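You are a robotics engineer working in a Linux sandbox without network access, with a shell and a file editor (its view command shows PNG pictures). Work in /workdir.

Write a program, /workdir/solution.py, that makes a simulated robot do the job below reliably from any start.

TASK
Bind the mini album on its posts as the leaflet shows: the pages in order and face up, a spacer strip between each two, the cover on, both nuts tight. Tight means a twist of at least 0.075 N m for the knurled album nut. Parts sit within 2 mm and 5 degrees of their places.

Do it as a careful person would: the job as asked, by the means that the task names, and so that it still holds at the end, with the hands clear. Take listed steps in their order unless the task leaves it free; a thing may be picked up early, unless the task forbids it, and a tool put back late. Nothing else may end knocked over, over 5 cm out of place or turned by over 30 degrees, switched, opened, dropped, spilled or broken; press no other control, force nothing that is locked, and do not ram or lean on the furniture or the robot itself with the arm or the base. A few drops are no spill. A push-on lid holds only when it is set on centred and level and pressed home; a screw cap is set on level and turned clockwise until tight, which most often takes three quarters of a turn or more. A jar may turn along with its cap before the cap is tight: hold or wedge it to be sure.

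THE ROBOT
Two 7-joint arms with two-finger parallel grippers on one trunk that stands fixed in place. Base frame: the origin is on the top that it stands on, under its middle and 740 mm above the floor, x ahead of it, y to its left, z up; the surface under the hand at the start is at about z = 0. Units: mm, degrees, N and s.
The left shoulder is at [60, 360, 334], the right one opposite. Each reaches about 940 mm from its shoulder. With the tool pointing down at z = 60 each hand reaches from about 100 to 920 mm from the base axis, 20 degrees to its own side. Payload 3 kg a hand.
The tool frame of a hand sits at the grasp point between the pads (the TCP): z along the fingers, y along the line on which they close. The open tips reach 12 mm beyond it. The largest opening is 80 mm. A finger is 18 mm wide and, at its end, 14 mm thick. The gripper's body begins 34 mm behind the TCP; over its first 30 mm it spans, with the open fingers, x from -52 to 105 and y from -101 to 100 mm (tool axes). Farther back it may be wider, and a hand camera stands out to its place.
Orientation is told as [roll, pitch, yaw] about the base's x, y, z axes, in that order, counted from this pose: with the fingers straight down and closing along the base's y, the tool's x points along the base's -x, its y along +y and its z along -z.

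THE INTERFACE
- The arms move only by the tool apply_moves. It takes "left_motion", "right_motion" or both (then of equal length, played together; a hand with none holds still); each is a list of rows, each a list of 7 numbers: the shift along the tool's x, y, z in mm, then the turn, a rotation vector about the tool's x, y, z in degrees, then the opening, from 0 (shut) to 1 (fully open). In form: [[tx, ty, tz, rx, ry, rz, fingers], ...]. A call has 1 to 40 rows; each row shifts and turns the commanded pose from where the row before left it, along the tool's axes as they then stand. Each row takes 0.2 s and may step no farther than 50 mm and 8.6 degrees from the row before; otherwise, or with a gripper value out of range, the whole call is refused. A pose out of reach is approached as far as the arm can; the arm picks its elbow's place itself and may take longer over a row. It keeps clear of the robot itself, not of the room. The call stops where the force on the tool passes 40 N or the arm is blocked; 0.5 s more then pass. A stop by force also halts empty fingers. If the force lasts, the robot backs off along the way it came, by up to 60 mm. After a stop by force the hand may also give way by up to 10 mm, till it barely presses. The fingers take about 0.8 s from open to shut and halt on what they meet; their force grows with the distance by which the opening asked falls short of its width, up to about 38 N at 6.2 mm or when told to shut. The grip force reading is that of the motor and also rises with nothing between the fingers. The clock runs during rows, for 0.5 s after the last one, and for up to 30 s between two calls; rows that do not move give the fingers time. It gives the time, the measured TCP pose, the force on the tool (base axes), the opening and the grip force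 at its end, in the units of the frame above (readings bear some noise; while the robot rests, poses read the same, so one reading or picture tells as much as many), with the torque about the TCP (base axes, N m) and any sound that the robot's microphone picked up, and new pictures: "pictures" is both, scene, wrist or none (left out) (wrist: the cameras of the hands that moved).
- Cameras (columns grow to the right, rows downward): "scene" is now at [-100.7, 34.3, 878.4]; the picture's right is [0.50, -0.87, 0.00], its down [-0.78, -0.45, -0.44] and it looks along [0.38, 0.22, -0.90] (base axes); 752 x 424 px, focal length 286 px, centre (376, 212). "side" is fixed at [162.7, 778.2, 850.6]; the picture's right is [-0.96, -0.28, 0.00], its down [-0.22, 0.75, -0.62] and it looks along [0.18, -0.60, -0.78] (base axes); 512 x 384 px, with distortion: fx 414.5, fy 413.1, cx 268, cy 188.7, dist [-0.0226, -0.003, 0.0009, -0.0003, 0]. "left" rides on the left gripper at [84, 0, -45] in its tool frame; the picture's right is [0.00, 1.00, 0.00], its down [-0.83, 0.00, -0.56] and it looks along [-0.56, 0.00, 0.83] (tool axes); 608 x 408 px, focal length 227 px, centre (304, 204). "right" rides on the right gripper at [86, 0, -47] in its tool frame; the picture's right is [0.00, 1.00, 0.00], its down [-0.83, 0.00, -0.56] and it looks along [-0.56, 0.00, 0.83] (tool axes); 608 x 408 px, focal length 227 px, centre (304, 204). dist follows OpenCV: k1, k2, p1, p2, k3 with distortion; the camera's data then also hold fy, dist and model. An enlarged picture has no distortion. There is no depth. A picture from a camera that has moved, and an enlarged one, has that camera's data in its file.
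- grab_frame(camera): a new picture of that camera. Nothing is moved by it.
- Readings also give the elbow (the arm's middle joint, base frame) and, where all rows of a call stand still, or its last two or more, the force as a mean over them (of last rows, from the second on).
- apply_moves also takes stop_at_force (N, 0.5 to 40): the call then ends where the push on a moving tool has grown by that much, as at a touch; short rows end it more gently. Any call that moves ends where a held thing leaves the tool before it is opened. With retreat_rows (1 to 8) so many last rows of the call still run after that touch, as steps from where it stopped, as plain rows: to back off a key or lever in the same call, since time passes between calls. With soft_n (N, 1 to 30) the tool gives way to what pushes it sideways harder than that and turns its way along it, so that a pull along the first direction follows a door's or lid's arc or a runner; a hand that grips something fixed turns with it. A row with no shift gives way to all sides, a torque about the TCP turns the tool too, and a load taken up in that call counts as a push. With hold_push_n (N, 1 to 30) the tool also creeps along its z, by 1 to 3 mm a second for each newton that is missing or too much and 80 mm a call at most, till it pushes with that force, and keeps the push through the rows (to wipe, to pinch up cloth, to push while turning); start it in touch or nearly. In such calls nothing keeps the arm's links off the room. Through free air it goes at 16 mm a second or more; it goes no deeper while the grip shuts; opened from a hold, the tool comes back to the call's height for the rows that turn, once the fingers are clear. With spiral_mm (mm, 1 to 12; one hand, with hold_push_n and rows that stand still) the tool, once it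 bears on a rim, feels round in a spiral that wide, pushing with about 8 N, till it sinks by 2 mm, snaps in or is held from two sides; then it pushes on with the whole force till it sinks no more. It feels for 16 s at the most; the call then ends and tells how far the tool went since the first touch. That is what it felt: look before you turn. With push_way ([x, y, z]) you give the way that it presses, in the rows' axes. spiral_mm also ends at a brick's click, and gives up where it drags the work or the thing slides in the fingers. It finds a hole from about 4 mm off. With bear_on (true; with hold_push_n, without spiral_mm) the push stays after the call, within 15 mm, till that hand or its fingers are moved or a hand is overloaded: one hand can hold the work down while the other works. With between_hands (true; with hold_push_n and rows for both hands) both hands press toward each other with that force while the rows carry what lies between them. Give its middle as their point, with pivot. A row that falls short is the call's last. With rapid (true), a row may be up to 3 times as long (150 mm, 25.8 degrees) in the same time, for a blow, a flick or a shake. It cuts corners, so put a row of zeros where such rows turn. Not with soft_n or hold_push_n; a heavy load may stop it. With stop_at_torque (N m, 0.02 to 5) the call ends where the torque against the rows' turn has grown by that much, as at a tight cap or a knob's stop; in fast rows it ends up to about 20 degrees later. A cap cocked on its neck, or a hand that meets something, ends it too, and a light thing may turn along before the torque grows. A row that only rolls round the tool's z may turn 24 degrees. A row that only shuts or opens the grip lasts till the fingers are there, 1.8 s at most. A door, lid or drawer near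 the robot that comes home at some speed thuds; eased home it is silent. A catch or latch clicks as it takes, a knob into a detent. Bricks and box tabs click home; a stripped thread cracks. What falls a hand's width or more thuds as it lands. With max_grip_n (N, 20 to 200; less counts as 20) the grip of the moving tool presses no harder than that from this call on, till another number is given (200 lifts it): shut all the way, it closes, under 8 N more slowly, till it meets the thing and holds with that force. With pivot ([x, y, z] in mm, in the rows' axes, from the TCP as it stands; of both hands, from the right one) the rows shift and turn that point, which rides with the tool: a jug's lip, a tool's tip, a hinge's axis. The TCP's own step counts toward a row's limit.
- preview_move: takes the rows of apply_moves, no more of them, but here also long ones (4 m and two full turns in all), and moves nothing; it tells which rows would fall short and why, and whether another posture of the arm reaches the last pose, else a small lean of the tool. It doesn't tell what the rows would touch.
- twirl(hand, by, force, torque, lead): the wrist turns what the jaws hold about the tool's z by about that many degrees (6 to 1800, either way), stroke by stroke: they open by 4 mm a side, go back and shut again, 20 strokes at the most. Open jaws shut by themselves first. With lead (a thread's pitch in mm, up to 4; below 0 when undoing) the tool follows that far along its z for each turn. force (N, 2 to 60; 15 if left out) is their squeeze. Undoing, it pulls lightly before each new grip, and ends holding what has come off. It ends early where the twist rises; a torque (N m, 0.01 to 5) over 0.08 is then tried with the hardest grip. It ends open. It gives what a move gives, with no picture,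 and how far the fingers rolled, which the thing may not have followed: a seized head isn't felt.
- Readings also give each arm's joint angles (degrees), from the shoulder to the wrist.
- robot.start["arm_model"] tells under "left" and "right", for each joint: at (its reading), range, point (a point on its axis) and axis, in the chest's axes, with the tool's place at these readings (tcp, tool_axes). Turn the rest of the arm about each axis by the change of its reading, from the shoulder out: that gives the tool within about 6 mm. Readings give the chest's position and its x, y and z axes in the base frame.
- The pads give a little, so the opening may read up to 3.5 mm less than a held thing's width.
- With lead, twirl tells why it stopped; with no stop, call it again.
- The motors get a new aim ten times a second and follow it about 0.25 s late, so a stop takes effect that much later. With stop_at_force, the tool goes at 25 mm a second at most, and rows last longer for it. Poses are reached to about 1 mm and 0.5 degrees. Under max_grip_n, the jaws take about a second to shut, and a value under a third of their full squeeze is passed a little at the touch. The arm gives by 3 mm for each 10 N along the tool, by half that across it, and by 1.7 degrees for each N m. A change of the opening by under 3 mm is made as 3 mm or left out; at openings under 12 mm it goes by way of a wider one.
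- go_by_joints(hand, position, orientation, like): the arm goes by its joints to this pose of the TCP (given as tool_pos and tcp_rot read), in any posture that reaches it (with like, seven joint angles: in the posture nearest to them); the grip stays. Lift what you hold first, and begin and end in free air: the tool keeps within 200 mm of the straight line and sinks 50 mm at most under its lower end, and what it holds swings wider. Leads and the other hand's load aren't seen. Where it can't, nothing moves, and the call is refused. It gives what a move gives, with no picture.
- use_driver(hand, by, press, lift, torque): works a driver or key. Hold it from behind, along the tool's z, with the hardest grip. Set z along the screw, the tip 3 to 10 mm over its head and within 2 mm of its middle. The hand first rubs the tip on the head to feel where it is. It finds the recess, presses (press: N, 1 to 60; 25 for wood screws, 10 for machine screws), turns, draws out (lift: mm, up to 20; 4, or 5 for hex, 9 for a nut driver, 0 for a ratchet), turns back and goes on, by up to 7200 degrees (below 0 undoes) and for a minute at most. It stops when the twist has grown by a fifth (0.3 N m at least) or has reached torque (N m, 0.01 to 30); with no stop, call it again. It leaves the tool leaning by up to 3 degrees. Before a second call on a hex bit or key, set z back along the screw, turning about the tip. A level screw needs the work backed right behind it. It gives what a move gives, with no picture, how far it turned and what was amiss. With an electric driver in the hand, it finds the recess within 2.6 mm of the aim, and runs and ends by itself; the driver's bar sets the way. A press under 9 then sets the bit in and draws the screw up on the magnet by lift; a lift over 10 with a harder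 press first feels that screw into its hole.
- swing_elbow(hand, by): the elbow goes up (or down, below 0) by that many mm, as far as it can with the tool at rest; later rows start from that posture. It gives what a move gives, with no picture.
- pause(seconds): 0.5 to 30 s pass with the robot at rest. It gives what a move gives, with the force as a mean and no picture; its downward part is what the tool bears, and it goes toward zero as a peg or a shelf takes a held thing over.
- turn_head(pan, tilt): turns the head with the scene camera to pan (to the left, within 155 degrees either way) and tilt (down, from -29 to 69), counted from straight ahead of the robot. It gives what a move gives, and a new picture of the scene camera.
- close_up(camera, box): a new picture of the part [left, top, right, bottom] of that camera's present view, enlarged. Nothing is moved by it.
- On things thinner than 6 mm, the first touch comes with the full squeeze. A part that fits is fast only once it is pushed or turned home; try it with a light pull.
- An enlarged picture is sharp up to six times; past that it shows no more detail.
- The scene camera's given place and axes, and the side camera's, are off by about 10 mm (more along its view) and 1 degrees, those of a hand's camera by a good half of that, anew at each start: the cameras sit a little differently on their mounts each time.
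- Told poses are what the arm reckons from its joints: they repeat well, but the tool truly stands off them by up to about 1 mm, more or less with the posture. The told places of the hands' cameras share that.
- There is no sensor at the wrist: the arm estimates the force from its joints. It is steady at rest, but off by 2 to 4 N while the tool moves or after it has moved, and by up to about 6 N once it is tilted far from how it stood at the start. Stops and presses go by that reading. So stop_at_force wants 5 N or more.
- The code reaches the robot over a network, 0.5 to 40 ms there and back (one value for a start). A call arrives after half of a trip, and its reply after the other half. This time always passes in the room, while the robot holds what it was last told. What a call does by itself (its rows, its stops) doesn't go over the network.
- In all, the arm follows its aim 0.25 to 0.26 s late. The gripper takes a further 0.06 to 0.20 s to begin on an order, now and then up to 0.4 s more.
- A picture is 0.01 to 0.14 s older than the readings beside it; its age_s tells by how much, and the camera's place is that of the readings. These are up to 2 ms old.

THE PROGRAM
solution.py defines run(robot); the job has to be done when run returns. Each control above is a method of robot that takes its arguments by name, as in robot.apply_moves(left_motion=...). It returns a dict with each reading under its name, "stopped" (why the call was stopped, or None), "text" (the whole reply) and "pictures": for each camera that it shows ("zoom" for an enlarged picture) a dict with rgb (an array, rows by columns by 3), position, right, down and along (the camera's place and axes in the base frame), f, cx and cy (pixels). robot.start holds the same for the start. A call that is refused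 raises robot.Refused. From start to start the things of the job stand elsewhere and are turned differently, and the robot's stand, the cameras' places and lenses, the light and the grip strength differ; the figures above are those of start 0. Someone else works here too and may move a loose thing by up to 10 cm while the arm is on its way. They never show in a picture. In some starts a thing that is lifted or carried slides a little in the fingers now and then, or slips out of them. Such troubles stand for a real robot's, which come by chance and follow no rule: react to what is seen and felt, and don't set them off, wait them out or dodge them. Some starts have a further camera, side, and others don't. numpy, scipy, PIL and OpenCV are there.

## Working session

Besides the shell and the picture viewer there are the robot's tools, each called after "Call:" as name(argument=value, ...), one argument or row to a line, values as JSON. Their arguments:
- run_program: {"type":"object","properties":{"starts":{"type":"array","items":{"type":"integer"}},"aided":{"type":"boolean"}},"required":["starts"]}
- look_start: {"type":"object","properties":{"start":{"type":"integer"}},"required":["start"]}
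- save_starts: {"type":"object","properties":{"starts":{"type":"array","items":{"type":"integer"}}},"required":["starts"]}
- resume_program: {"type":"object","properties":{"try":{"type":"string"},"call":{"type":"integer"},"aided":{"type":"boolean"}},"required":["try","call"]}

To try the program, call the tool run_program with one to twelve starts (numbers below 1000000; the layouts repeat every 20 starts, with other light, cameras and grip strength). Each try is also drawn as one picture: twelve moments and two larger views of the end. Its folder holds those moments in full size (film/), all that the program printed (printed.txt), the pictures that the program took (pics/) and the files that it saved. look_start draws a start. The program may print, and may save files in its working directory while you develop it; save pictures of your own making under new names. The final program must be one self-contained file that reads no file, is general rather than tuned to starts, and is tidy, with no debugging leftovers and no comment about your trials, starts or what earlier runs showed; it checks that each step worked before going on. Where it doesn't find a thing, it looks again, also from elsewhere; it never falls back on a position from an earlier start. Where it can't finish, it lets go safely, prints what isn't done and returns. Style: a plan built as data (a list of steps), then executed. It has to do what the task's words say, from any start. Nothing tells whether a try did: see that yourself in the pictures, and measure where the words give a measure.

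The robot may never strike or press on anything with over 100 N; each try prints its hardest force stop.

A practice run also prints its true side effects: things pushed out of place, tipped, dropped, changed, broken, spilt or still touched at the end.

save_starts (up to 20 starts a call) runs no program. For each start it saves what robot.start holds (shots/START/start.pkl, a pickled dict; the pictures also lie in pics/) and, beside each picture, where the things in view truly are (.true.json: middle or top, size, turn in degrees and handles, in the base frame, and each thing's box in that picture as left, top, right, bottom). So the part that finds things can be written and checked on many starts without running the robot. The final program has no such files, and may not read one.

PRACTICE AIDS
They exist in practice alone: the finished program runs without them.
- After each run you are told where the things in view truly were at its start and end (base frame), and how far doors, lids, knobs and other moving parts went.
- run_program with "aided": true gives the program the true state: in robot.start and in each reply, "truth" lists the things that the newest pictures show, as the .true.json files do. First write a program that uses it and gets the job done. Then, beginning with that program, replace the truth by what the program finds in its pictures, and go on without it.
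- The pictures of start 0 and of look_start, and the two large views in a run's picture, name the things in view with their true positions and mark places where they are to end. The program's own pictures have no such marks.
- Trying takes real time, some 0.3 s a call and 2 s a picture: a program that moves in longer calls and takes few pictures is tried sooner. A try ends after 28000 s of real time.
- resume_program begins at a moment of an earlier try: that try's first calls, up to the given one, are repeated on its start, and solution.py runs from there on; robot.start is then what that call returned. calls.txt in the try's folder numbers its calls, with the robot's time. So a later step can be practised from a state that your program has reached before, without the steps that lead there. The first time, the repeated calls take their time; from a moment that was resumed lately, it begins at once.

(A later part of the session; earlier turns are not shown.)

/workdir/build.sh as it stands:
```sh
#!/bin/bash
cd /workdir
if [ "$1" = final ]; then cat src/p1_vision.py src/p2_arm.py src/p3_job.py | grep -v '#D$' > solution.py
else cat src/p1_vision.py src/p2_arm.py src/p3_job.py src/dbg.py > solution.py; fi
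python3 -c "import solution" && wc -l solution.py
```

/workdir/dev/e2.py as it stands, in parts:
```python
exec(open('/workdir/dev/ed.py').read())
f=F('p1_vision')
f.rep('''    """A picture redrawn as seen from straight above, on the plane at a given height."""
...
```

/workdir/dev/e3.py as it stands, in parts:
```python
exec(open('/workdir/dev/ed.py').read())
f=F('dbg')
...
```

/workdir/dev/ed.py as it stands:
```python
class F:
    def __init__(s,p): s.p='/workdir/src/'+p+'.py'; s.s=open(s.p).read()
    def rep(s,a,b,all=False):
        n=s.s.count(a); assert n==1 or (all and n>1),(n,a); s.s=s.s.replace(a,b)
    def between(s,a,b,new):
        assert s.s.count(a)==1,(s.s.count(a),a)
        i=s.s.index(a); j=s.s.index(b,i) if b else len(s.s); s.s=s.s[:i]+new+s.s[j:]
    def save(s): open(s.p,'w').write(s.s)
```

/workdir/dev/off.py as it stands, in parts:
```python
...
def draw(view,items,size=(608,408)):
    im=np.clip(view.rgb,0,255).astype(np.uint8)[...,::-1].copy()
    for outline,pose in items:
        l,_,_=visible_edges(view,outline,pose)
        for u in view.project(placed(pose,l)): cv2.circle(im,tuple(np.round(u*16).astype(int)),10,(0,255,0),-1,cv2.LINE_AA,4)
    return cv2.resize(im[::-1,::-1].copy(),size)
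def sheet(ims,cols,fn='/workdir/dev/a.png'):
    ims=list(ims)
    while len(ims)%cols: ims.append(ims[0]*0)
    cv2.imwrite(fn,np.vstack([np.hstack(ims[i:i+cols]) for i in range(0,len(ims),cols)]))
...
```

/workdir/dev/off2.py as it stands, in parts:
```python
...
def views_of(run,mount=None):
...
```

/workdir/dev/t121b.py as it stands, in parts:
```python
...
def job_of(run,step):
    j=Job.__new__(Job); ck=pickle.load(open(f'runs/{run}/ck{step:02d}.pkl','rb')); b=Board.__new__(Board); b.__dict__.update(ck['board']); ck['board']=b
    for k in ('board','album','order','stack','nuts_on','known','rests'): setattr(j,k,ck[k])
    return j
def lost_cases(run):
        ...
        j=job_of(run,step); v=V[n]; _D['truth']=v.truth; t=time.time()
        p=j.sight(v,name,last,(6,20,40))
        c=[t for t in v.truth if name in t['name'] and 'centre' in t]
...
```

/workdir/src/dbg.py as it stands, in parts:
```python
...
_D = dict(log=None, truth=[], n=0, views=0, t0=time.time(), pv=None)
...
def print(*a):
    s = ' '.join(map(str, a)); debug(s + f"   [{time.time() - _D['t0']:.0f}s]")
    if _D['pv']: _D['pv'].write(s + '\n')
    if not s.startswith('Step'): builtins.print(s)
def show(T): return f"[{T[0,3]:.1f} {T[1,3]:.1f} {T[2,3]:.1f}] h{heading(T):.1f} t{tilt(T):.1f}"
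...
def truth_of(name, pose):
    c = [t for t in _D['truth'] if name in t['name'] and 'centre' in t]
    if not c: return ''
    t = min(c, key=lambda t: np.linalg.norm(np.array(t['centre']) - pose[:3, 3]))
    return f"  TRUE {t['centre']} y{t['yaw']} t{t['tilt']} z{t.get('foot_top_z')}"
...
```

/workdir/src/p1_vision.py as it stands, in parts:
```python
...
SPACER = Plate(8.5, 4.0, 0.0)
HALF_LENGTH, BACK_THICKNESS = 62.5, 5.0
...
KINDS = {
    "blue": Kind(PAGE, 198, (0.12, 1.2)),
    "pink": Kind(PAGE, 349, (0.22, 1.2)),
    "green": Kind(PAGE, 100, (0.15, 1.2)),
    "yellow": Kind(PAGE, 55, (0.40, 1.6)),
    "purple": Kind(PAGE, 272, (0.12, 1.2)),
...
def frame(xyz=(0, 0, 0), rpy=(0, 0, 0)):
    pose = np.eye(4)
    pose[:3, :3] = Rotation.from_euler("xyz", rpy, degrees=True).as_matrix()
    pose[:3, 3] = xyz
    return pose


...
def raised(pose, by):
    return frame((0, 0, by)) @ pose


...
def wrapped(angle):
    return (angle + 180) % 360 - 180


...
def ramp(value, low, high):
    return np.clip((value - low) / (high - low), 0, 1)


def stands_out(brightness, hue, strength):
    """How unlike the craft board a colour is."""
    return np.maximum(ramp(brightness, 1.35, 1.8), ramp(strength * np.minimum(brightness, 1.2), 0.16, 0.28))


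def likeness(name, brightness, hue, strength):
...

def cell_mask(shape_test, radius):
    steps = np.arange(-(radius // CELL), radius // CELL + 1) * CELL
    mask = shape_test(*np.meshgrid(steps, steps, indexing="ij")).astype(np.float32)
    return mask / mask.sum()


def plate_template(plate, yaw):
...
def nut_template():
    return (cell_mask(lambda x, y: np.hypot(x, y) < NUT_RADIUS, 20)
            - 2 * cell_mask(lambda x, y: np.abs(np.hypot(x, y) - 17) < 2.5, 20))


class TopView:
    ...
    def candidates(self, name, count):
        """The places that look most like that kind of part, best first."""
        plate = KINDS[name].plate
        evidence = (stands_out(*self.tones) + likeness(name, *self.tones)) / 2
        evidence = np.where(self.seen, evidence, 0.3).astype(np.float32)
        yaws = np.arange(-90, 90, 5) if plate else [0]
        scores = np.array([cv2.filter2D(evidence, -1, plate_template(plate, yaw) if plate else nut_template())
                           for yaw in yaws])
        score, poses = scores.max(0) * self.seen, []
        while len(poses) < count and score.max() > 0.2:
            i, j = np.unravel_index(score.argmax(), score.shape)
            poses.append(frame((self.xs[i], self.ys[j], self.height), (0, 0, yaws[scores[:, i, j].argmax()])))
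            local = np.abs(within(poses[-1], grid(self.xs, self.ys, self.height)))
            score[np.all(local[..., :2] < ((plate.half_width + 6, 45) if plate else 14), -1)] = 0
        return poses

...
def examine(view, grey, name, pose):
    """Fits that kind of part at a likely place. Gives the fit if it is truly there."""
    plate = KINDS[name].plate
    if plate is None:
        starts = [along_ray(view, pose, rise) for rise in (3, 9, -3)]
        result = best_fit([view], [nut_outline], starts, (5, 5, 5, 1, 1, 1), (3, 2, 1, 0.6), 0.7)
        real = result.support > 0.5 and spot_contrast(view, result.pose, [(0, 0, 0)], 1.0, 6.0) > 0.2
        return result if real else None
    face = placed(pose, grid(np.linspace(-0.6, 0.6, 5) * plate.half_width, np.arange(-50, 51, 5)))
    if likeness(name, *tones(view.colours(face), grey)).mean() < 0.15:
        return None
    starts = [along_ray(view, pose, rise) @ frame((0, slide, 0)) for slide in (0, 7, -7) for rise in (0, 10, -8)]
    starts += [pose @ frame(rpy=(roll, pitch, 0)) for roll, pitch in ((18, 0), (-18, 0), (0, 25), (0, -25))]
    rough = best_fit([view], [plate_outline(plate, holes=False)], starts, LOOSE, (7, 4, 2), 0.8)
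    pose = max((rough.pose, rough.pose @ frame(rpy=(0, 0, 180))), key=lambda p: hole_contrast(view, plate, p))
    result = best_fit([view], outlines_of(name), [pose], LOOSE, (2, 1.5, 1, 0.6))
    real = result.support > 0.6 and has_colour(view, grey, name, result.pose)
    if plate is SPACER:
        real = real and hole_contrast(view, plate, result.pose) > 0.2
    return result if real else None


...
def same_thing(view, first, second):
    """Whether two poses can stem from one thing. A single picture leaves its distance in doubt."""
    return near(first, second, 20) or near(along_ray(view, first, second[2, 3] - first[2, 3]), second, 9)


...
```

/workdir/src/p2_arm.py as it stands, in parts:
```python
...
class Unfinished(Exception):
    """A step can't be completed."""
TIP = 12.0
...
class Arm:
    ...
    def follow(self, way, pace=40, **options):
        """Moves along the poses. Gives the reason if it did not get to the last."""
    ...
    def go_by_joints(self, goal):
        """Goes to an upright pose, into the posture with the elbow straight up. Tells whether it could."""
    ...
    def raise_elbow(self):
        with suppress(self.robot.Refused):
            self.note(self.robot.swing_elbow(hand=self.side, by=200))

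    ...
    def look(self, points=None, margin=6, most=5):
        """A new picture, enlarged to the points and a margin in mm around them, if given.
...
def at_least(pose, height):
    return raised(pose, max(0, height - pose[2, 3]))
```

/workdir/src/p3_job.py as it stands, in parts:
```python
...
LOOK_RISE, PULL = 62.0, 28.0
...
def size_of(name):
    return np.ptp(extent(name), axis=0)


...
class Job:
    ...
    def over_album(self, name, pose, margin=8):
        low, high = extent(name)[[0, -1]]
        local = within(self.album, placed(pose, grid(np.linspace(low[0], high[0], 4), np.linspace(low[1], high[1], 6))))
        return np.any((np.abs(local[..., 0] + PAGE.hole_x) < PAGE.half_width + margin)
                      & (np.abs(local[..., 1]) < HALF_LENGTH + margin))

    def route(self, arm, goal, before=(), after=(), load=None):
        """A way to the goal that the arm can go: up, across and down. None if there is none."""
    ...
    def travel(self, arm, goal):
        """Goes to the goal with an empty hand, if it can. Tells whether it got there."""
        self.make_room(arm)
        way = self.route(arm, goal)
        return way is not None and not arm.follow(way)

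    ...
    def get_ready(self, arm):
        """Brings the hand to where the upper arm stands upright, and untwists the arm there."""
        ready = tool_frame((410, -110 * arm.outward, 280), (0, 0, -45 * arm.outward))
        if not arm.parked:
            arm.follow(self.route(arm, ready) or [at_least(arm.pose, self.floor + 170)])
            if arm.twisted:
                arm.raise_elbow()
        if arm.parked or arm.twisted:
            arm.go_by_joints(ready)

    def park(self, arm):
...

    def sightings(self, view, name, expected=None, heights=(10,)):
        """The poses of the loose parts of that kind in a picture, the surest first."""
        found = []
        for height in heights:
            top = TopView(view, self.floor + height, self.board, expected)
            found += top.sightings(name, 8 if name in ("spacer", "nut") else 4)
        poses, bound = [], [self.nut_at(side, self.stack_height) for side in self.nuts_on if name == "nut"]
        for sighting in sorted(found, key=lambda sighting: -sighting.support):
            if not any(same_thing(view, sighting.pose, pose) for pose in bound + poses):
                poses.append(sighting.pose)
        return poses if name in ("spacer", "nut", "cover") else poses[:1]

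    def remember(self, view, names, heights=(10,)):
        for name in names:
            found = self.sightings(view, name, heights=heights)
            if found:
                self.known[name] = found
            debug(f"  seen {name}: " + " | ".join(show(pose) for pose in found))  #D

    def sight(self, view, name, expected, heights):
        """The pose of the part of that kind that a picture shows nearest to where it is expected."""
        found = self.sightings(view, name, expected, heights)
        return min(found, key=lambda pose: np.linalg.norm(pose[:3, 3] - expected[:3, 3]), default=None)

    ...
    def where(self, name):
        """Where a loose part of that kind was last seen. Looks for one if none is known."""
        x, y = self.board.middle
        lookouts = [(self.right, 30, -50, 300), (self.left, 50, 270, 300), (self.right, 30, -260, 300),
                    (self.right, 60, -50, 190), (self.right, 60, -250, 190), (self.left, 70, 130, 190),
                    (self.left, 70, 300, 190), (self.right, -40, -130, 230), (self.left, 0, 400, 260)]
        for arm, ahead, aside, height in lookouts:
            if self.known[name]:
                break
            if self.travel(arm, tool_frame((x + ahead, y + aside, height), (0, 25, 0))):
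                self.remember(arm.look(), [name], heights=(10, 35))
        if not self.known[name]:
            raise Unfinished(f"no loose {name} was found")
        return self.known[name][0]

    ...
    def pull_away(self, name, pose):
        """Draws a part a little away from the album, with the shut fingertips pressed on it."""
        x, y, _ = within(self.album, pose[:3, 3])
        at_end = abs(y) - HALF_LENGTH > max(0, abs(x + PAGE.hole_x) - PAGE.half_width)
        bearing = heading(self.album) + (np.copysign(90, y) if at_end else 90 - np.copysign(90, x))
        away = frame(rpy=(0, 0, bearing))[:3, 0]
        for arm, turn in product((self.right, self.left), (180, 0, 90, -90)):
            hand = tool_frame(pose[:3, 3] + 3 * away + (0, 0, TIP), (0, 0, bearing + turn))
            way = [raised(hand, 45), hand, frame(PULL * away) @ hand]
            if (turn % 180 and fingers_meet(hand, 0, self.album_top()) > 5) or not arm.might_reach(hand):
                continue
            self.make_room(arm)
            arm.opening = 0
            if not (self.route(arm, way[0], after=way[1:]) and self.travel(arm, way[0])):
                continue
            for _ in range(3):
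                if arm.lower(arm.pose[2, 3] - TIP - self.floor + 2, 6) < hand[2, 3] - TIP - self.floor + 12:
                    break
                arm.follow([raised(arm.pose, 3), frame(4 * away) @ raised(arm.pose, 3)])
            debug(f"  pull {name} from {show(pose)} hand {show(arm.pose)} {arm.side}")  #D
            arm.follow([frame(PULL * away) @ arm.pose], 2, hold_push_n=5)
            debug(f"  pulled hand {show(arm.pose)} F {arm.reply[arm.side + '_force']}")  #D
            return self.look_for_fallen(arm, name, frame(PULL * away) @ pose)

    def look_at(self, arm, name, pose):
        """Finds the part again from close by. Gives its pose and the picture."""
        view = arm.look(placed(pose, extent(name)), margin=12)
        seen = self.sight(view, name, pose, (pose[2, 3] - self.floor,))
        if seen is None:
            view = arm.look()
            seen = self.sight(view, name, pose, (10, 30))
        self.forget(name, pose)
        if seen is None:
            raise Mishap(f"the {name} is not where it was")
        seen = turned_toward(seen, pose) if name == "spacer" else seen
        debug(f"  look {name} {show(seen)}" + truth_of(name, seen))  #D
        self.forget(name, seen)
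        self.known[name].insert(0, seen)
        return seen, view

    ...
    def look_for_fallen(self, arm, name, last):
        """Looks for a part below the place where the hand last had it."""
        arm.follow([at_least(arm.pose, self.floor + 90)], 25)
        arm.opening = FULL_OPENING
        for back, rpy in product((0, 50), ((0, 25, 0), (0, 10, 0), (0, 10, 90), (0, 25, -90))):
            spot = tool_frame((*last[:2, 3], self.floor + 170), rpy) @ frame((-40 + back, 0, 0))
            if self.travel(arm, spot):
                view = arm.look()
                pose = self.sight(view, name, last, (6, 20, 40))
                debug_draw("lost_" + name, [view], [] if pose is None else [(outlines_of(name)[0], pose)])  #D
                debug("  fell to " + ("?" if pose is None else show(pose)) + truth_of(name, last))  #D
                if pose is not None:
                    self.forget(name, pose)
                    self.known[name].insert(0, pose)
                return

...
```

View /workdir/dev/a.png

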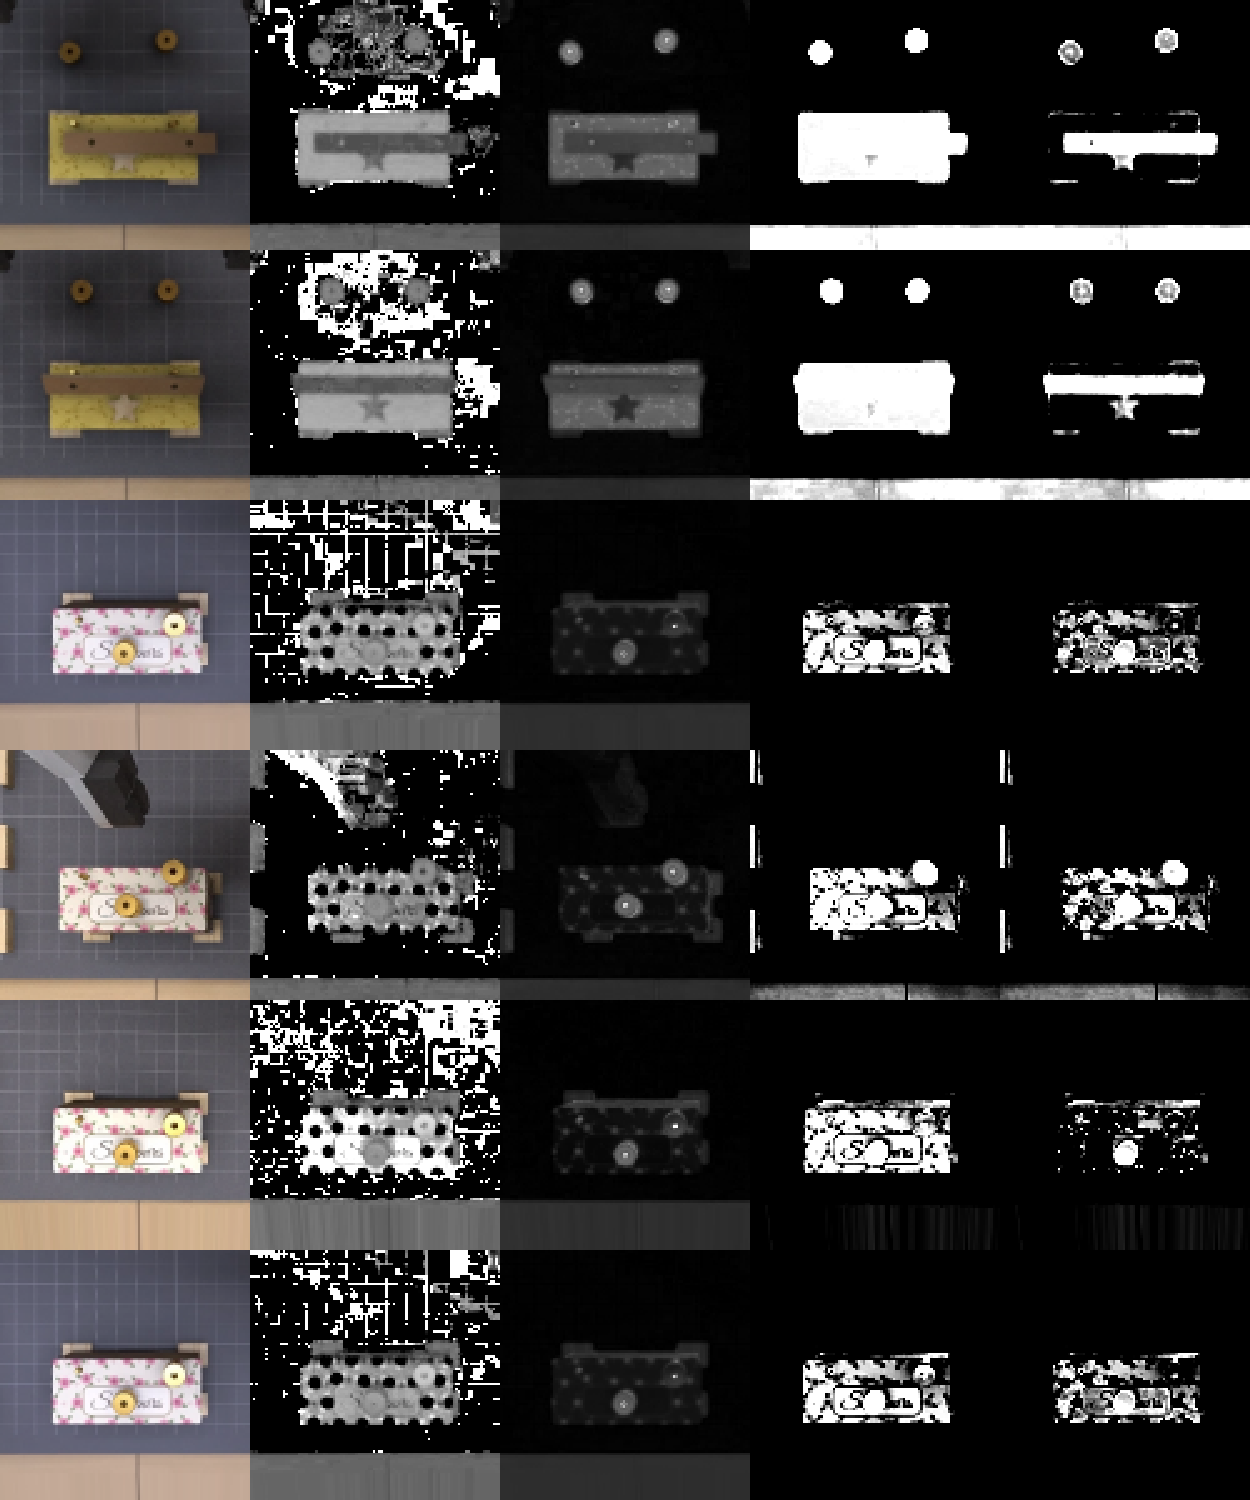

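```bash
cd /workdir && cp -r src src_022 && cat > dev/e23.py <<'E'
exec(open('/workdir/dev/ed.py').read())
f=F('p1_vision')
f.rep('''def cell_mask(shape_test, radius):''','''def close_likeness(name, brightness, hue, strength):
    """A stricter likeness, which also tells a part from another that it lies on."""
    kind = KINDS[name]
    return (ramp(strength * brightness, 0.14, 0.24) * ramp(strength, kind.strength[0], kind.strength[0] + 0.12)
            * ramp(np.abs(wrapped(hue - kind.hue)), 15, 9))


def cell_mask(shape_test, radius):''')
f.between('''        evidence = (stands_out(*self.tones) + likeness(name, *self.tones)) / 2''','''        score, poses = scores.max(0)''','''        cues = [(stands_out(*self.tones) + likeness(name, *self.tones)) / 2]
        if name in ("spacer", "nut"):
            cues.append(close_likeness(name, *self.tones))
        cues = np.dstack([np.where(self.seen, cue, 0.3) for cue in cues]).astype(np.float32)
        yaws = np.arange(-90, 90, 5) if plate else [0]
        templates = [plate_template(plate, yaw) if plate else nut_template() for yaw in yaws]
        scores = np.array([np.atleast_3d(cv2.filter2D(cues, -1, template)).max(2) for template in templates])
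''')
f.rep('''    starts += [pose @ frame(rpy=(roll, pitch, 0)) for roll, pitch in ((18, 0), (-18, 0), (0, 25), (0, -25))]
''','''    leans = [(18, 0), (-18, 0), (0, 25), (0, -25)] + [(0, 45), (0, -45)] * (plate is SPACER)
    starts += [pose @ frame(rpy=(roll, pitch, 0)) for roll, pitch in leans]
''')
f.save()
f=F('p3_job')
f.rep('''            arm.follow(self.route(arm, ready) or [at_least(arm.pose, self.floor + 170)])
            if arm.twisted:
                arm.raise_elbow()
        if arm.parked or arm.twisted:
            arm.go_by_joints(ready)
''','''            way = self.route(arm, ready)
            if way is None or arm.follow(way):
                self.lift_clear(arm)
            if arm.twisted:
                arm.raise_elbow()
        if arm.parked or arm.twisted:
            arm.go_by_joints(ready)

    def lift_clear(self, arm):
        """Lifts the hand high enough to go by its joints, aslant where it can't rise straight."""
        for ahead in (0, 40, 40, 40):
            if arm.pose[2, 3] > self.floor + 150:
                return
            arm.follow([frame((ahead, 0, 0)) @ at_least(arm.pose, self.floor + 170)], 15, stop_at_force=10)
        if arm.pose[2, 3] < self.floor + 150:
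            raise Unfinished(f"the {arm.side} hand can't rise from the board")
''')
f.rep('''            way = [raised(hand, 45), hand, frame(PULL * away) @ hand]
''','''            end = frame(PULL * away) @ hand
            way = [raised(hand, 45), hand, raised(end, self.floor + TIP + 3 - end[2, 3]), raised(end, 120)]
''')
f.rep('''            if not (self.route(arm, way[0], after=way[1:]) and self.travel(arm, way[0])):
                continue
''','''            if not (self.route(arm, way[0], after=way[1:]) and self.travel(arm, way[0])):
                continue
''')
f.rep('''                self.remember(arm.look(), [name], heights=(10, 35))''','''                self.remember(arm.look(), [name], heights=self.heights(name))''')
f.rep('''            seen = self.sight(view, name, pose, (10, 30))''','''            seen = self.sight(view, name, pose, self.heights(name))''')
f.rep('''                pose = self.sight(view, name, last, (6, 20, 40))''','''                pose = self.sight(view, name, last, self.heights(name))''')
f.rep('''    def sightings(self, view, name, expected=None, heights=(10,)):
''','''    def heights(self, name):
        """Where a stray part's top may be, above the board: on it, half way up the album, or on the stack."""
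        top = BACK_THICKNESS + self.stack_height + size_of(name)[2]
        return 6, 20, max(top, 34)

    def sightings(self, view, name, expected=None, heights=(10,)):
''')
f.save()
E
python3 dev/e23.py && cat > dev/t132.py <<'E'
exec(open('/workdir/dev/t121b.py').read().split("if __name__")[0])
for run,step,n,name,last in (('022_start123',14,99,'spacer',frame((294.7,171.5,65.6))),('022_start139',14,90,'spacer',frame((243.9,68.6,67))),('022_start123',14,102,'spacer',None),('022_start139',14,93,'spacer',None),
      *(('022_start121',18,n,'nut',None) for n in (147,150,151,160,162)),*(('022_start125',18,n,'nut',None) for n in (153,156,157,158,171))):
    V=views_of(run); v=V[n]; j=job_of(run,step); _D['truth']=v.truth; t=time.time()
    ps=j.sightings(v,name,last,j.heights(name))
    print(run,n,j.stack_height,j.heights(name),f'{time.time()-t:.1f}s')
    for p in ps: print('    ',show(p),truth_of(name,p))
E
python3 dev/t132.py
```

```text
022_start123 99 24.0 (6, 20, 34) 9.1s
     [283.3 156.6 43.9] h0.2 t4.7   TRUE [283.0, 157.0, 41.0] y90.0 t6 z[34.0, 48.0]
022_start139 90 24.0 (6, 20, 34) 8.1s
     [237.9 68.7 48.9] h-0.1 t45.0   TRUE [240.0, 70.0, 47.0] y90.0 t46 z[38.0, 56.0]
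022_start123 102 24.0 (6, 20, 34) 8.2s
     [283.9 157.3 46.3] h0.4 t1.6   TRUE [283.0, 157.0, 41.0] y90.0 t6 z[34.0, 48.0]
022_start139 93 24.0 (6, 20, 34) 9.4s
022_start121 147 35.0 (6, 20, np.float64(52.0)) 1.9s
     [537.5 48.6 64.6] h-0.0 t0.6   TRUE [298.0, 130.0, 57.0] y-164.0 t0 z[51.0, 63.0]
     [605.8 221.6 16.8] h0.0 t0.2   TRUE [298.0, 130.0, 57.0] y-164.0 t0 z[51.0, 63.0]
     [600.2 166.9 10.9] h0.0 t0.2   TRUE [298.0, 130.0, 57.0] y-164.0 t0 z[51.0, 63.0]
     [547.3 97.3 60.6] h0.0 t0.3   TRUE [298.0, 130.0, 57.0] y-164.0 t0 z[51.0, 63.0]
022_start121 150 35.0 (6, 20, np.float64(52.0)) 1.8s
     [591.0 90.5 19.1] h0.0 t0.3   TRUE [298.0, 130.0, 57.0] y-164.0 t0 z[51.0, 63.0]
     [596.8 166.5 33.3] h-0.0 t0.4   TRUE [298.0, 130.0, 57.0] y-164.0 t0 z[51.0, 63.0]
     [277.0 169.5 65.0] h-0.0 t0.3   TRUE [274.0, 171.0, 52.0] y135.0 t0 z[46.0, 58.0]
     [578.5 31.4 21.2] h0.0 t0.1   TRUE [298.0, 130.0, 57.0] y-164.0 t0 z[51.0, 63.0]
     [611.7 225.0 28.8] h0.0 t0.3   TRUE [298.0, 130.0, 57.0] y-164.0 t0 z[51.0, 63.0]
022_start121 151 35.0 (6, 20, np.float64(52.0)) 1.8s
     [595.9 218.1 30.0] h-0.0 t0.2   TRUE [298.0, 130.0, 57.0] y-164.0 t0 z[51.0, 63.0]
     [537.7 48.6 64.1] h-0.0 t0.6   TRUE [298.0, 130.0, 57.0] y-164.0 t0 z[51.0, 63.0]
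     [558.7 160.5 63.6] h0.0 t0.4   TRUE [298.0, 130.0, 57.0] y-164.0 t0 z[51.0, 63.0]
     [563.6 95.3 37.5] h-0.0 t0.4   TRUE [298.0, 130.0, 57.0] y-164.0 t0 z[51.0, 63.0]
022_start121 160 35.0 (6, 20, np.float64(52.0)) 1.8s
     [596.5 166.5 33.3] h-0.0 t0.4   TRUE [298.0, 130.0, 57.0] y-164.0 t0 z[51.0, 63.0]
     [586.2 91.5 24.0] h-0.0 t0.2   TRUE [298.0, 130.0, 57.0] y-164.0 t0 z[51.0, 63.0]
     [276.6 169.7 64.7] h-0.0 t0.1   TRUE [274.0, 171.0, 52.0] y135.0 t0 z[46.0, 58.0]
     [604.1 222.5 36.5] h0.0 t0.5   TRUE [298.0, 130.0, 57.0] y-164.0 t0 z[51.0, 63.0]
     [578.1 31.6 21.5] h0.0 t0.2   TRUE [298.0, 130.0, 57.0] y-164.0 t0 z[51.0, 63.0]
022_start121 162 35.0 (6, 20, np.float64(52.0)) 2.2s
     [274.9 172.4 61.8] h0.0 t0.4   TRUE [274.0, 171.0, 52.0] y135.0 t0 z[46.0, 58.0]
     [604.4 171.5 33.5] h-0.0 t0.4   TRUE [298.0, 130.0, 57.0] y-164.0 t0 z[51.0, 63.0]
022_start125 153 35.0 (6, 20, np.float64(52.0)) 1.6s
     [620.3 198.1 18.9] h0.0 t0.2   TRUE [299.0, 130.0, 57.0] y-47.0 t0 z[51.0, 63.0]
     [612.3 143.3 15.8] h0.0 t0.2   TRUE [299.0, 130.0, 57.0] y-47.0 t0 z[51.0, 63.0]
     [583.6 13.5 16.5] h-0.0 t0.1   TRUE [299.0, 130.0, 57.0] y-47.0 t0 z[51.0, 63.0]
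     [557.0 77.9 61.8] h-0.0 t0.4   TRUE [299.0, 130.0, 57.0] y-47.0 t0 z[51.0, 63.0]
022_start125 156 35.0 (6, 20, np.float64(52.0)) 1.6s
     [593.6 69.7 30.9] h-0.0 t0.3   TRUE [299.0, 130.0, 57.0] y-47.0 t0 z[51.0, 63.0]
     [276.2 168.5 62.7] h-0.0 t0.3   TRUE [274.0, 170.0, 52.0] y135.0 t0 z[46.0, 58.0]
     [543.3 31.5 67.0] h-0.0 t0.6   TRUE [299.0, 130.0, 57.0] y-47.0 t0 z[51.0, 63.0]
022_start125 157 35.0 (6, 20, np.float64(52.0)) 1.5s
     [582.0 44.2 24.7] h0.0 t0.1   TRUE [299.0, 130.0, 57.0] y-47.0 t0 z[51.0, 63.0]
     [593.8 -33.3 16.0] h-0.0 t0.3   TRUE [299.0, 130.0, 57.0] y-47.0 t0 z[51.0, 63.0]
022_start125 158 35.0 (6, 20, np.float64(52.0)) 1.6s
     [274.1 166.9 62.6] h-0.0 t0.3   TRUE [274.0, 169.0, 52.0] y135.0 t0 z[46.0, 58.0]
022_start125 171 35.0 (6, 20, np.float64(52.0)) 1.4s
     [274.4 165.8 65.1] h0.0 t0.1   TRUE [274.0, 169.0, 52.0] y135.0 t0 z[46.0, 58.0]
     [550.3 -42.1 56.8] h-0.0 t0.4   TRUE [299.0, 130.0, 57.0] y-47.0 t0 z[51.0, 63.0]
     [544.2 28.0 62.9] h0.0 t0.3   TRUE [299.0, 130.0, 57.0] y-47.0 t0 z[51.0, 63.0]
     [353.8 -159.6 37.3] h-0.0 t0.3   TRUE [299.0, 130.0, 57.0] y-47.0 t0 z[51.0, 63.0]
     [307.4 -159.0 38.0] h-0.0 t0.2   TRUE [299.0, 130.0, 57.0] y-47.0 t0 z[51.0, 63.0]
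```

```bash
cd /workdir && cat > dev/e24.py <<'E'
exec(open('/workdir/dev/ed.py').read())
f=F('p3_job')
f.rep('''    def sightings(self, view, name, expected=None, heights=(10,)):
''','''    def may_lie(self, name, pose):
        """Whether a part can lie there: in front of the leaflet, and high up only on the album."""
        aloft = self.album is not None and pose[2, 3] > self.floor + 30 and not self.over_album(name, pose, 30)
        return pose[0, 3] < self.board.high[0] + 20 and not aloft

    def sightings(self, view, name, expected=None, heights=(10,)):
''')
f.rep('''            if not any(same_thing(view, sighting.pose, pose) for pose in bound + poses):
                poses.append(sighting.pose)''','''            if self.may_lie(name, sighting.pose) and not any(same_thing(view, sighting.pose, p) for p in bound + poses):
                poses.append(sighting.pose)''')
f.save()
E
python3 dev/e24.py && python3 dev/t132.py; sed -i "s/p=j.sight(v,name,last,(6,20,40))/p=j.sight(v,name,last,j.heights(name))/; s/02\[01\]_/02[012]_/" dev/t121b.py; nproc; time python3 dev/t121b.py
```

```text
022_start123 99 24.0 (6, 20, 34) 9.1s
     [283.3 156.6 43.9] h0.2 t4.7   TRUE [283.0, 157.0, 41.0] y90.0 t6 z[34.0, 48.0]
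022_start139 90 24.0 (6, 20, 34) 9.6s
     [237.9 68.7 48.9] h-0.1 t45.0   TRUE [240.0, 70.0, 47.0] y90.0 t46 z[38.0, 56.0]
022_start123 102 24.0 (6, 20, 34) 10.2s
     [283.9 157.3 46.3] h0.4 t1.6   TRUE [283.0, 157.0, 41.0] y90.0 t6 z[34.0, 48.0]
022_start139 93 24.0 (6, 20, 34) 7.6s
022_start121 147 35.0 (6, 20, np.float64(52.0)) 1.9s
022_start121 150 35.0 (6, 20, np.float64(52.0)) 1.6s
     [277.0 169.5 65.0] h-0.0 t0.3   TRUE [274.0, 171.0, 52.0] y135.0 t0 z[46.0, 58.0]
022_start121 151 35.0 (6, 20, np.float64(52.0)) 1.5s
022_start121 160 35.0 (6, 20, np.float64(52.0)) 1.7s
     [276.6 169.7 64.7] h-0.0 t0.1   TRUE [274.0, 171.0, 52.0] y135.0 t0 z[46.0, 58.0]
022_start121 162 35.0 (6, 20, np.float64(52.0)) 1.9s
     [274.9 172.4 61.8] h0.0 t0.4   TRUE [274.0, 171.0, 52.0] y135.0 t0 z[46.0, 58.0]
022_start125 153 35.0 (6, 20, np.float64(52.0)) 1.6s
022_start125 156 35.0 (6, 20, np.float64(52.0)) 1.8s
     [276.2 168.5 62.7] h-0.0 t0.3   TRUE [274.0, 170.0, 52.0] y135.0 t0 z[46.0, 58.0]
022_start125 157 35.0 (6, 20, np.float64(52.0)) 2.0s
022_start125 158 35.0 (6, 20, np.float64(52.0)) 2.0s
     [274.1 166.9 62.6] h-0.0 t0.3   TRUE [274.0, 169.0, 52.0] y135.0 t0 z[46.0, 58.0]
022_start125 171 35.0 (6, 20, np.float64(52.0)) 1.9s
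     [274.4 165.8 65.1] h0.0 t0.1   TRUE [274.0, 169.0, 52.0] y135.0 t0 z[46.0, 58.0]
2
021_start127 18 nut NONE [303.5 189.2 73.1] h0.1 t0.0   TRUE [286.0, 201.0, 57.0] y-143.0 t0 z[51.0, 63.0]
real	6m31.470s
user	6m26.178s
sys	0m0.456s
```

```bash
cd /workdir && cat > dev/t133.py <<'E'
exec(open('/workdir/dev/t121b.py').read().split("if __name__")[0])
run='021_start127'; V=views_of(run); ims=[]
for step,name,last,n in lost_cases(run):
    if step==18:
        j=job_of(run,step); v=V[n]; print(n,[ (t['name'],t['centre'],t['tilt']) for t in v.truth if 'nut' in t['name']], j.stack_height, j.nuts_on)
        ims.append(draw(v,[],size=(1216,816)))
sheet(ims,1)
E
python3 dev/t133.py
```

```text
181 [('knurled album nut', [316.0, 189.0, 16.0], 90), ('knurled album nut', [286.0, 201.0, 57.0], 0)] 35.0 [-1]
```

View /workdir/dev/a.png

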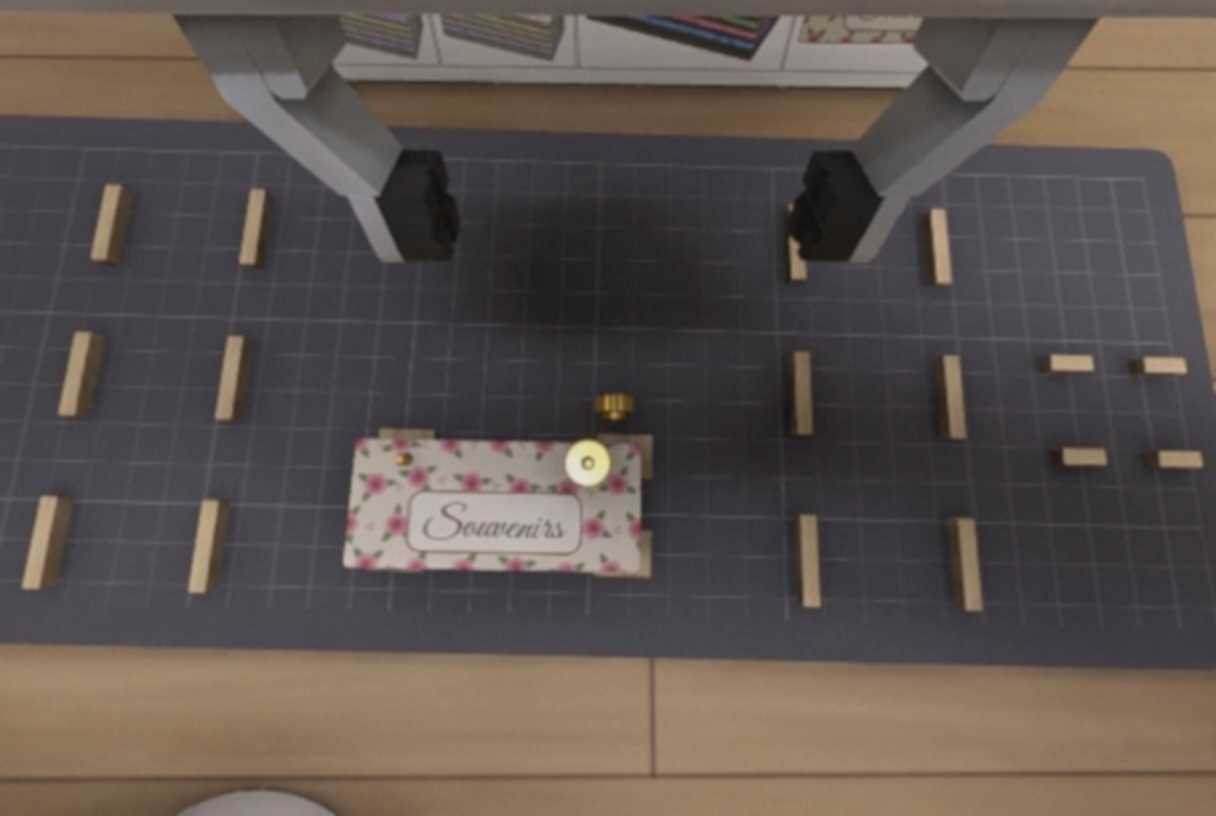

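```bash
cd /workdir && grep -n "stopped" runs/022_start126/log.txt | grep -v "changed by as much" | cut -c1-260; grep -n -i "40 N\|passes\|overload" runs/022_start126/calls.txt | head; ls runs/022_start126 | head -20; grep -n -B22 -A3 "did not get hold of the spacer" runs/022_start125/log.txt | grep -v "view\|drawn" | cut -c1-200 | head -70
```

```text
430:    stopped left [290.1 80.3 23.0] h89.7 t0.4 w 52.8: stopped in row 7 (left hand): the force on the tool passed its limit at 40 N (the readings are from after the 
calls.txt
ck03.pkl
ck04.pkl
ck05.pkl
ck06.pkl
ck07.pkl
ck08.pkl
ck09.pkl
ck10.pkl
ck11.pkl
ck12.pkl
ck13.pkl
ck14.pkl
ck15.pkl
ck16.pkl
ck17.pkl
ck18.pkl
ck19.pkl
ck20.pkl
d000_album.jpg
347-  grip overlap 5.2 width 15.9 hand [336.3 -174.7 25.8] h-0.2 t0.4
348-    stopped right [299.8 -13.2 74.1] h62.7 t0.2 w 0.0: stopped in row 10 (right hand): the held thing left the tool; the commanded pose is now the measured one
349-  LOST spacer at [299.6 -13.7 67.4] h-27.3 t0.4 t 589.4
352-  fell to [307.6 -46.1 11.5] h-40.0 t1.3  TRUE [307.0, -46.0, 8.0] y50.0 t0 z[6.0, 10.0]
355-  top spacer s 0.75 off [ 0.11  0.31 -3.7 ] tilt 0.1  TRUE [299.0, 171.0, 30.0] y90.0 t0 z[28.0, 32.0]
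357-  Trying again: the spacer slipped out of the fingers   [830s]
358-  choice ('right', True, (0, 0, 90)) [61.2, 28.7, 1.8, 117.1, -1.8, 34.2, -25.7]
360-  look spacer [307.6 -46.3 11.3] h-40.1 t0.7  TRUE [307.0, -46.0, 8.0] y50.0 t0 z[6.0, 10.0]
361-  choice ('right', True, (0, -9, 90)) [60.2, 8.8, -7.4, 155.9, 4.9, 15.0, -1.7]
363-  look spacer [307.5 -46.4 11.5] h-40.0 t0.3  TRUE [307.0, -46.0, 8.0] y50.0 t0 z[6.0, 10.0]
365-  close spacer [307.6 -46.3 11.1] h-40.0 t0.1 s 1.00  TRUE [307.0, -46.0, 8.0] y50.0 t0 z[6.0, 10.0]
367-    stopped right [301.7 -53.3 26.5] h50.0 t0.2 w 30.6: stopped in row 4 (right hand): the force on the tool changed by as much as was asked; the commanded pose now l
368-  grip overlap -3.4 width 30.6 hand [301.7 -53.3 26.5] h50.0 t0.2
369:  Trying again: the fingers did not get hold of the spacer   [856s]
370-  choice ('right', True, (0, 0, 90)) [58.8, 5.8, -6.4, 157.8, 3.5, 16.4, -1.0]
372-  look spacer [307.3 -46.4 11.2] h-40.1 t0.3  TRUE [307.0, -46.0, 8.0] y50.0 t0 z[6.0, 10.0]
373-  choice ('right', True, (0, -9, -90)) [59.0, 8.5, -6.6, 155.8, 2.3, 15.6, 0.2]
375-  look spacer [307.5 -46.6 11.2] h-40.1 t0.3  TRUE [307.0, -46.0, 8.0] y50.0 t0 z[6.0, 10.0]
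377-  close spacer [307.6 -46.7 10.9] h-40.0 t0.3 s 1.00  TRUE [307.0, -46.0, 8.0] y50.0 t0 z[6.0, 10.0]
379-    stopped right [301.7 -52.8 26.2] h-130.4 t0.4 w 30.6: stopped in row 4 (right hand): the force on the tool changed by as much as was asked; the commanded pose now l
380-  grip overlap -3.3 width 30.6 hand [301.7 -52.8 26.2] h-130.4 t0.4
381:  Trying again: the fingers did not get hold of the spacer   [886s]
382-  choice ('right', True, (0, 0, 90)) [32.3, 6.1, 17.8, 157.9, -6.6, 15.9, -173.3]
384-  look spacer [307.7 -46.3 11.4] h-40.1 t0.3  TRUE [307.0, -46.0, 8.0] y50.0 t0 z[6.0, 10.0]
```

```bash
cd /workdir && sed -n 384,400p runs/022_start125/log.txt | grep -v "view\|drawn"| cut -c1-200; echo; sed -n 408,450p runs/022_start126/log.txt | cut -c1-200; sed -n 359,366p runs/022_start125/log.txt | grep "view\|drawn"
```

```text
  look spacer [307.7 -46.3 11.4] h-40.1 t0.3  TRUE [307.0, -46.0, 8.0] y50.0 t0 z[6.0, 10.0]
  choice ('right', True, (0, 43, 90)) [52.2, 8.8, -0.3, 155.7, 0.6, 15.6, 1.2]
  look spacer [307.5 -46.2 11.1] h-40.0 t0.3  TRUE [307.0, -46.0, 8.0] y50.0 t0 z[6.0, 10.0]
  close spacer [307.5 -46.2 11.2] h-40.0 t1.2 s 1.00  TRUE [307.0, -46.0, 8.0] y50.0 t0 z[6.0, 10.0]
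    stopped right [335.1 -12.7 18.6] h50.1 t0.1 w 30.9: stopped in row 5 (right hand): the force on the tool changed by as much as was asked; the commanded pose now l
  grip overlap 4.6 width 15.9 hand [335.1 -12.7 18.6] h50.1 t0.1
  held spacer s 0.86 change [ 0.57 -0.69  0.13  0.02 -0.1  -0.08] at [299.1 170.0 67.8] h-0.3 t0.2  TRUE [298.0, 171.0, 65.0] y90.0 t0 z[63.0, 67.0]
  gap 4 off [ 0.2  -0.26  0.62 -0.1  -0.02 -0.19]
  gap 1.5 off [ 0.3   0.84  0.12 -0.1  -0.02  0.31]
  gap -2 off [ 0.1  -0.36 -0.08  0.4  -0.02 -0.19]
  gap -5 off [-0.2  -0.16 -0.38 -0.2   0.08  0.31]

    stopped right [248.0 272.2 52.1] h89.7 t0.7 w 15.7: stopped in row 3 (right hand): the force on the tool changed by as much as was asked; the commanded pose now l
  lowered gap 6.8 F [-1.4, -0.2, 2.8]
    view 108 right [218.6 251.5 92.2] h89.7 t0.4 f421
    view 109 right [279.4 271.5 92.0] h90.2 t0.1 f361
  top spacer s 0.85 off [ 0.95 -0.06  0.54] tilt 0.8  TRUE [249.0, 271.0, 37.0] y90.0 t0 z[35.0, 40.0]
    drawn d044
  posts [248.4 270.9 10.8] h-0.1 t0.0 s 0.84  TRUE [230.0, 271.0, 30.0] y-90.0 t0 z[6.0, 53.0]
Step 15: put on page 5   [1063s]
  t 701 654
    by joints right [329.2 -620.1 299.6] h-45.0 t0.2 [-44.0, -28.6, 0.1, 152.3, -0.1, 56.3, 1.2] None
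  choice ('left', False, (0, 0, 90)) [-43.9, -28.6, 0.0, 152.2, -0.1, 56.4, 1.2]
    view 110 left [292.4 459.0 86.8] h90.3 t0.1 f441
  look purple [289.8 458.8 16.7] h0.3 t0.2  TRUE [290.0, 460.0, 16.0] y-90.0 t0 z[14.0, 17.0]
  choice ('left', False, (0, 0, 90)) [-82.2, -59.7, 93.8, 173.8, 90.2, 59.5, 15.2]
    view 111 left [288.3 458.2 43.0] h90.3 t0.1 f424
  close purple [289.7 458.9 16.2] h0.3 t0.3 s 0.95  TRUE [290.0, 460.0, 16.0] y-90.0 t0 z[14.0, 17.0]
    drawn d045
  grip overlap 5.1 width 52.8 hand [290.4 459.1 23.1] h90.3 t0.4
    view 112 left [290.6 80.6 50.2] h90.0 t0.0 f388
    view 113 left [290.6 80.6 50.2] h90.0 t0.0 f1060
  held purple s 0.96 change [ 0.02  0.64  0.14 -0.01 -0.15  0.06] at [290.4 80.7 43.1] h0.1 t0.3  TRUE [291.0, 82.0, 43.0] y-90.0 t0 z[41.0, 45.0]
    drawn d046
    stopped left [290.1 80.3 23.0] h89.7 t0.4 w 52.8: stopped in row 7 (left hand): the force on the tool passed its limit at 40 N (the readings are from after the 
    by joints left [409.9 -110.2 280.4] h-44.8 t0.2 [53.7, 9.5, -0.4, 114.2, 0.2, 56.5, 8.4] None
    by joints left [329.7 620.0 300.3] h45.0 t0.2 [-44.2, -28.6, 0.2, 152.1, 0.3, 56.5, 0.8] None
    by joints right [409.8 110.5 279.5] h44.8 t0.1 [52.2, 9.5, 1.2, 114.3, -0.3, 56.2, 8.8] None
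  choice ('right', True, (0, -15, 90)) [52.2, 9.5, 1.2, 114.3, -0.3, 56.2, 8.8]
    view 114 right [290.5 65.2 85.7] h90.0 t0.4 f410
  look purple [290.4 81.8 17.1] h-0.6 t0.2  TRUE [290.0, 82.0, 16.0] y-91.0 t0 z[14.0, 17.0]
  choice ('right', True, (0, -15, 90)) [56.2, 16.6, 4.8, 140.4, -2.7, 23.1, -26.7]
    view 115 right [290.0 66.7 44.5] h89.5 t0.1 f392
  close purple [290.3 81.9 16.7] h-0.6 t0.2 s 1.00  TRUE [290.0, 82.0, 16.0] y-91.0 t0 z[14.0, 17.0]
    drawn d047
  grip overlap 4.8 width 52.8 hand [290.1 66.7 23.9] h89.2 t0.3
    view 116 right [229.7 254.2 73.0] h90.0 t0.1 f368
    view 117 right [229.7 254.2 73.0] h90.0 t0.1 f940
  held purple s 0.98 change [ 0.65  0.01  0.48 -0.05  0.04  0.33] at [230.2 269.7 66.1] h0.3 t0.3  TRUE [230.0, 270.0, 65.0] y-90.0 t0 z[63.0, 66.0]
    drawn d048
  gap 4 off [ 0.74 -0.26 -0.08 -0.45 -0.15 -0.42]
  gap 1.5 off [-0.65  0.65 -0.18 -0.04  0.25  0.08]
  gap -2 off [ 0.24 -0.06  0.22  0.36 -0.15  0.19]
  gap -5 off [-0.36 -0.25 -0.68 -0.04  0.15  0.08]
    view 118 right [229.4 255.6 59.2] h89.5 t0.2 f372
    view 93 right [307.0 -45.8 79.1] h50.0 t0.4 f345
    view 94 right [302.3 -53.7 79.9] h50.0 t0.2 f375
    view 95 right [301.7 -52.6 38.1] h50.0 t0.2 f360
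    drawn d038
```

```bash
cd /workdir && ./build.sh final && awk 'length>120' solution.py; grep -n "debug\|QUICK\|truth\|sys\." solution.py; python3 -m pyflakes solution.py 2>&1 | head; python3 - <<'E'
import ast,re
s=open('/workdir/solution.py').read(); t=ast.parse(s)
names=set()
for n in ast.walk(t):
    if isinstance(n,(ast.FunctionDef,ast.ClassDef)): names.add(n.name)
for n in t.body:
    if isinstance(n,ast.Assign):
        for x in ast.walk(n.targets[0]):
            if isinstance(x,ast.Name): names.add(x.id)
print([n for n in names if len(re.findall(r'\b'+n+r'\b',s))<2])
E
cp solution.py dev/final_023.py
```

```text
1684 solution.py
python3.13: No module named pyflakes
[]
```

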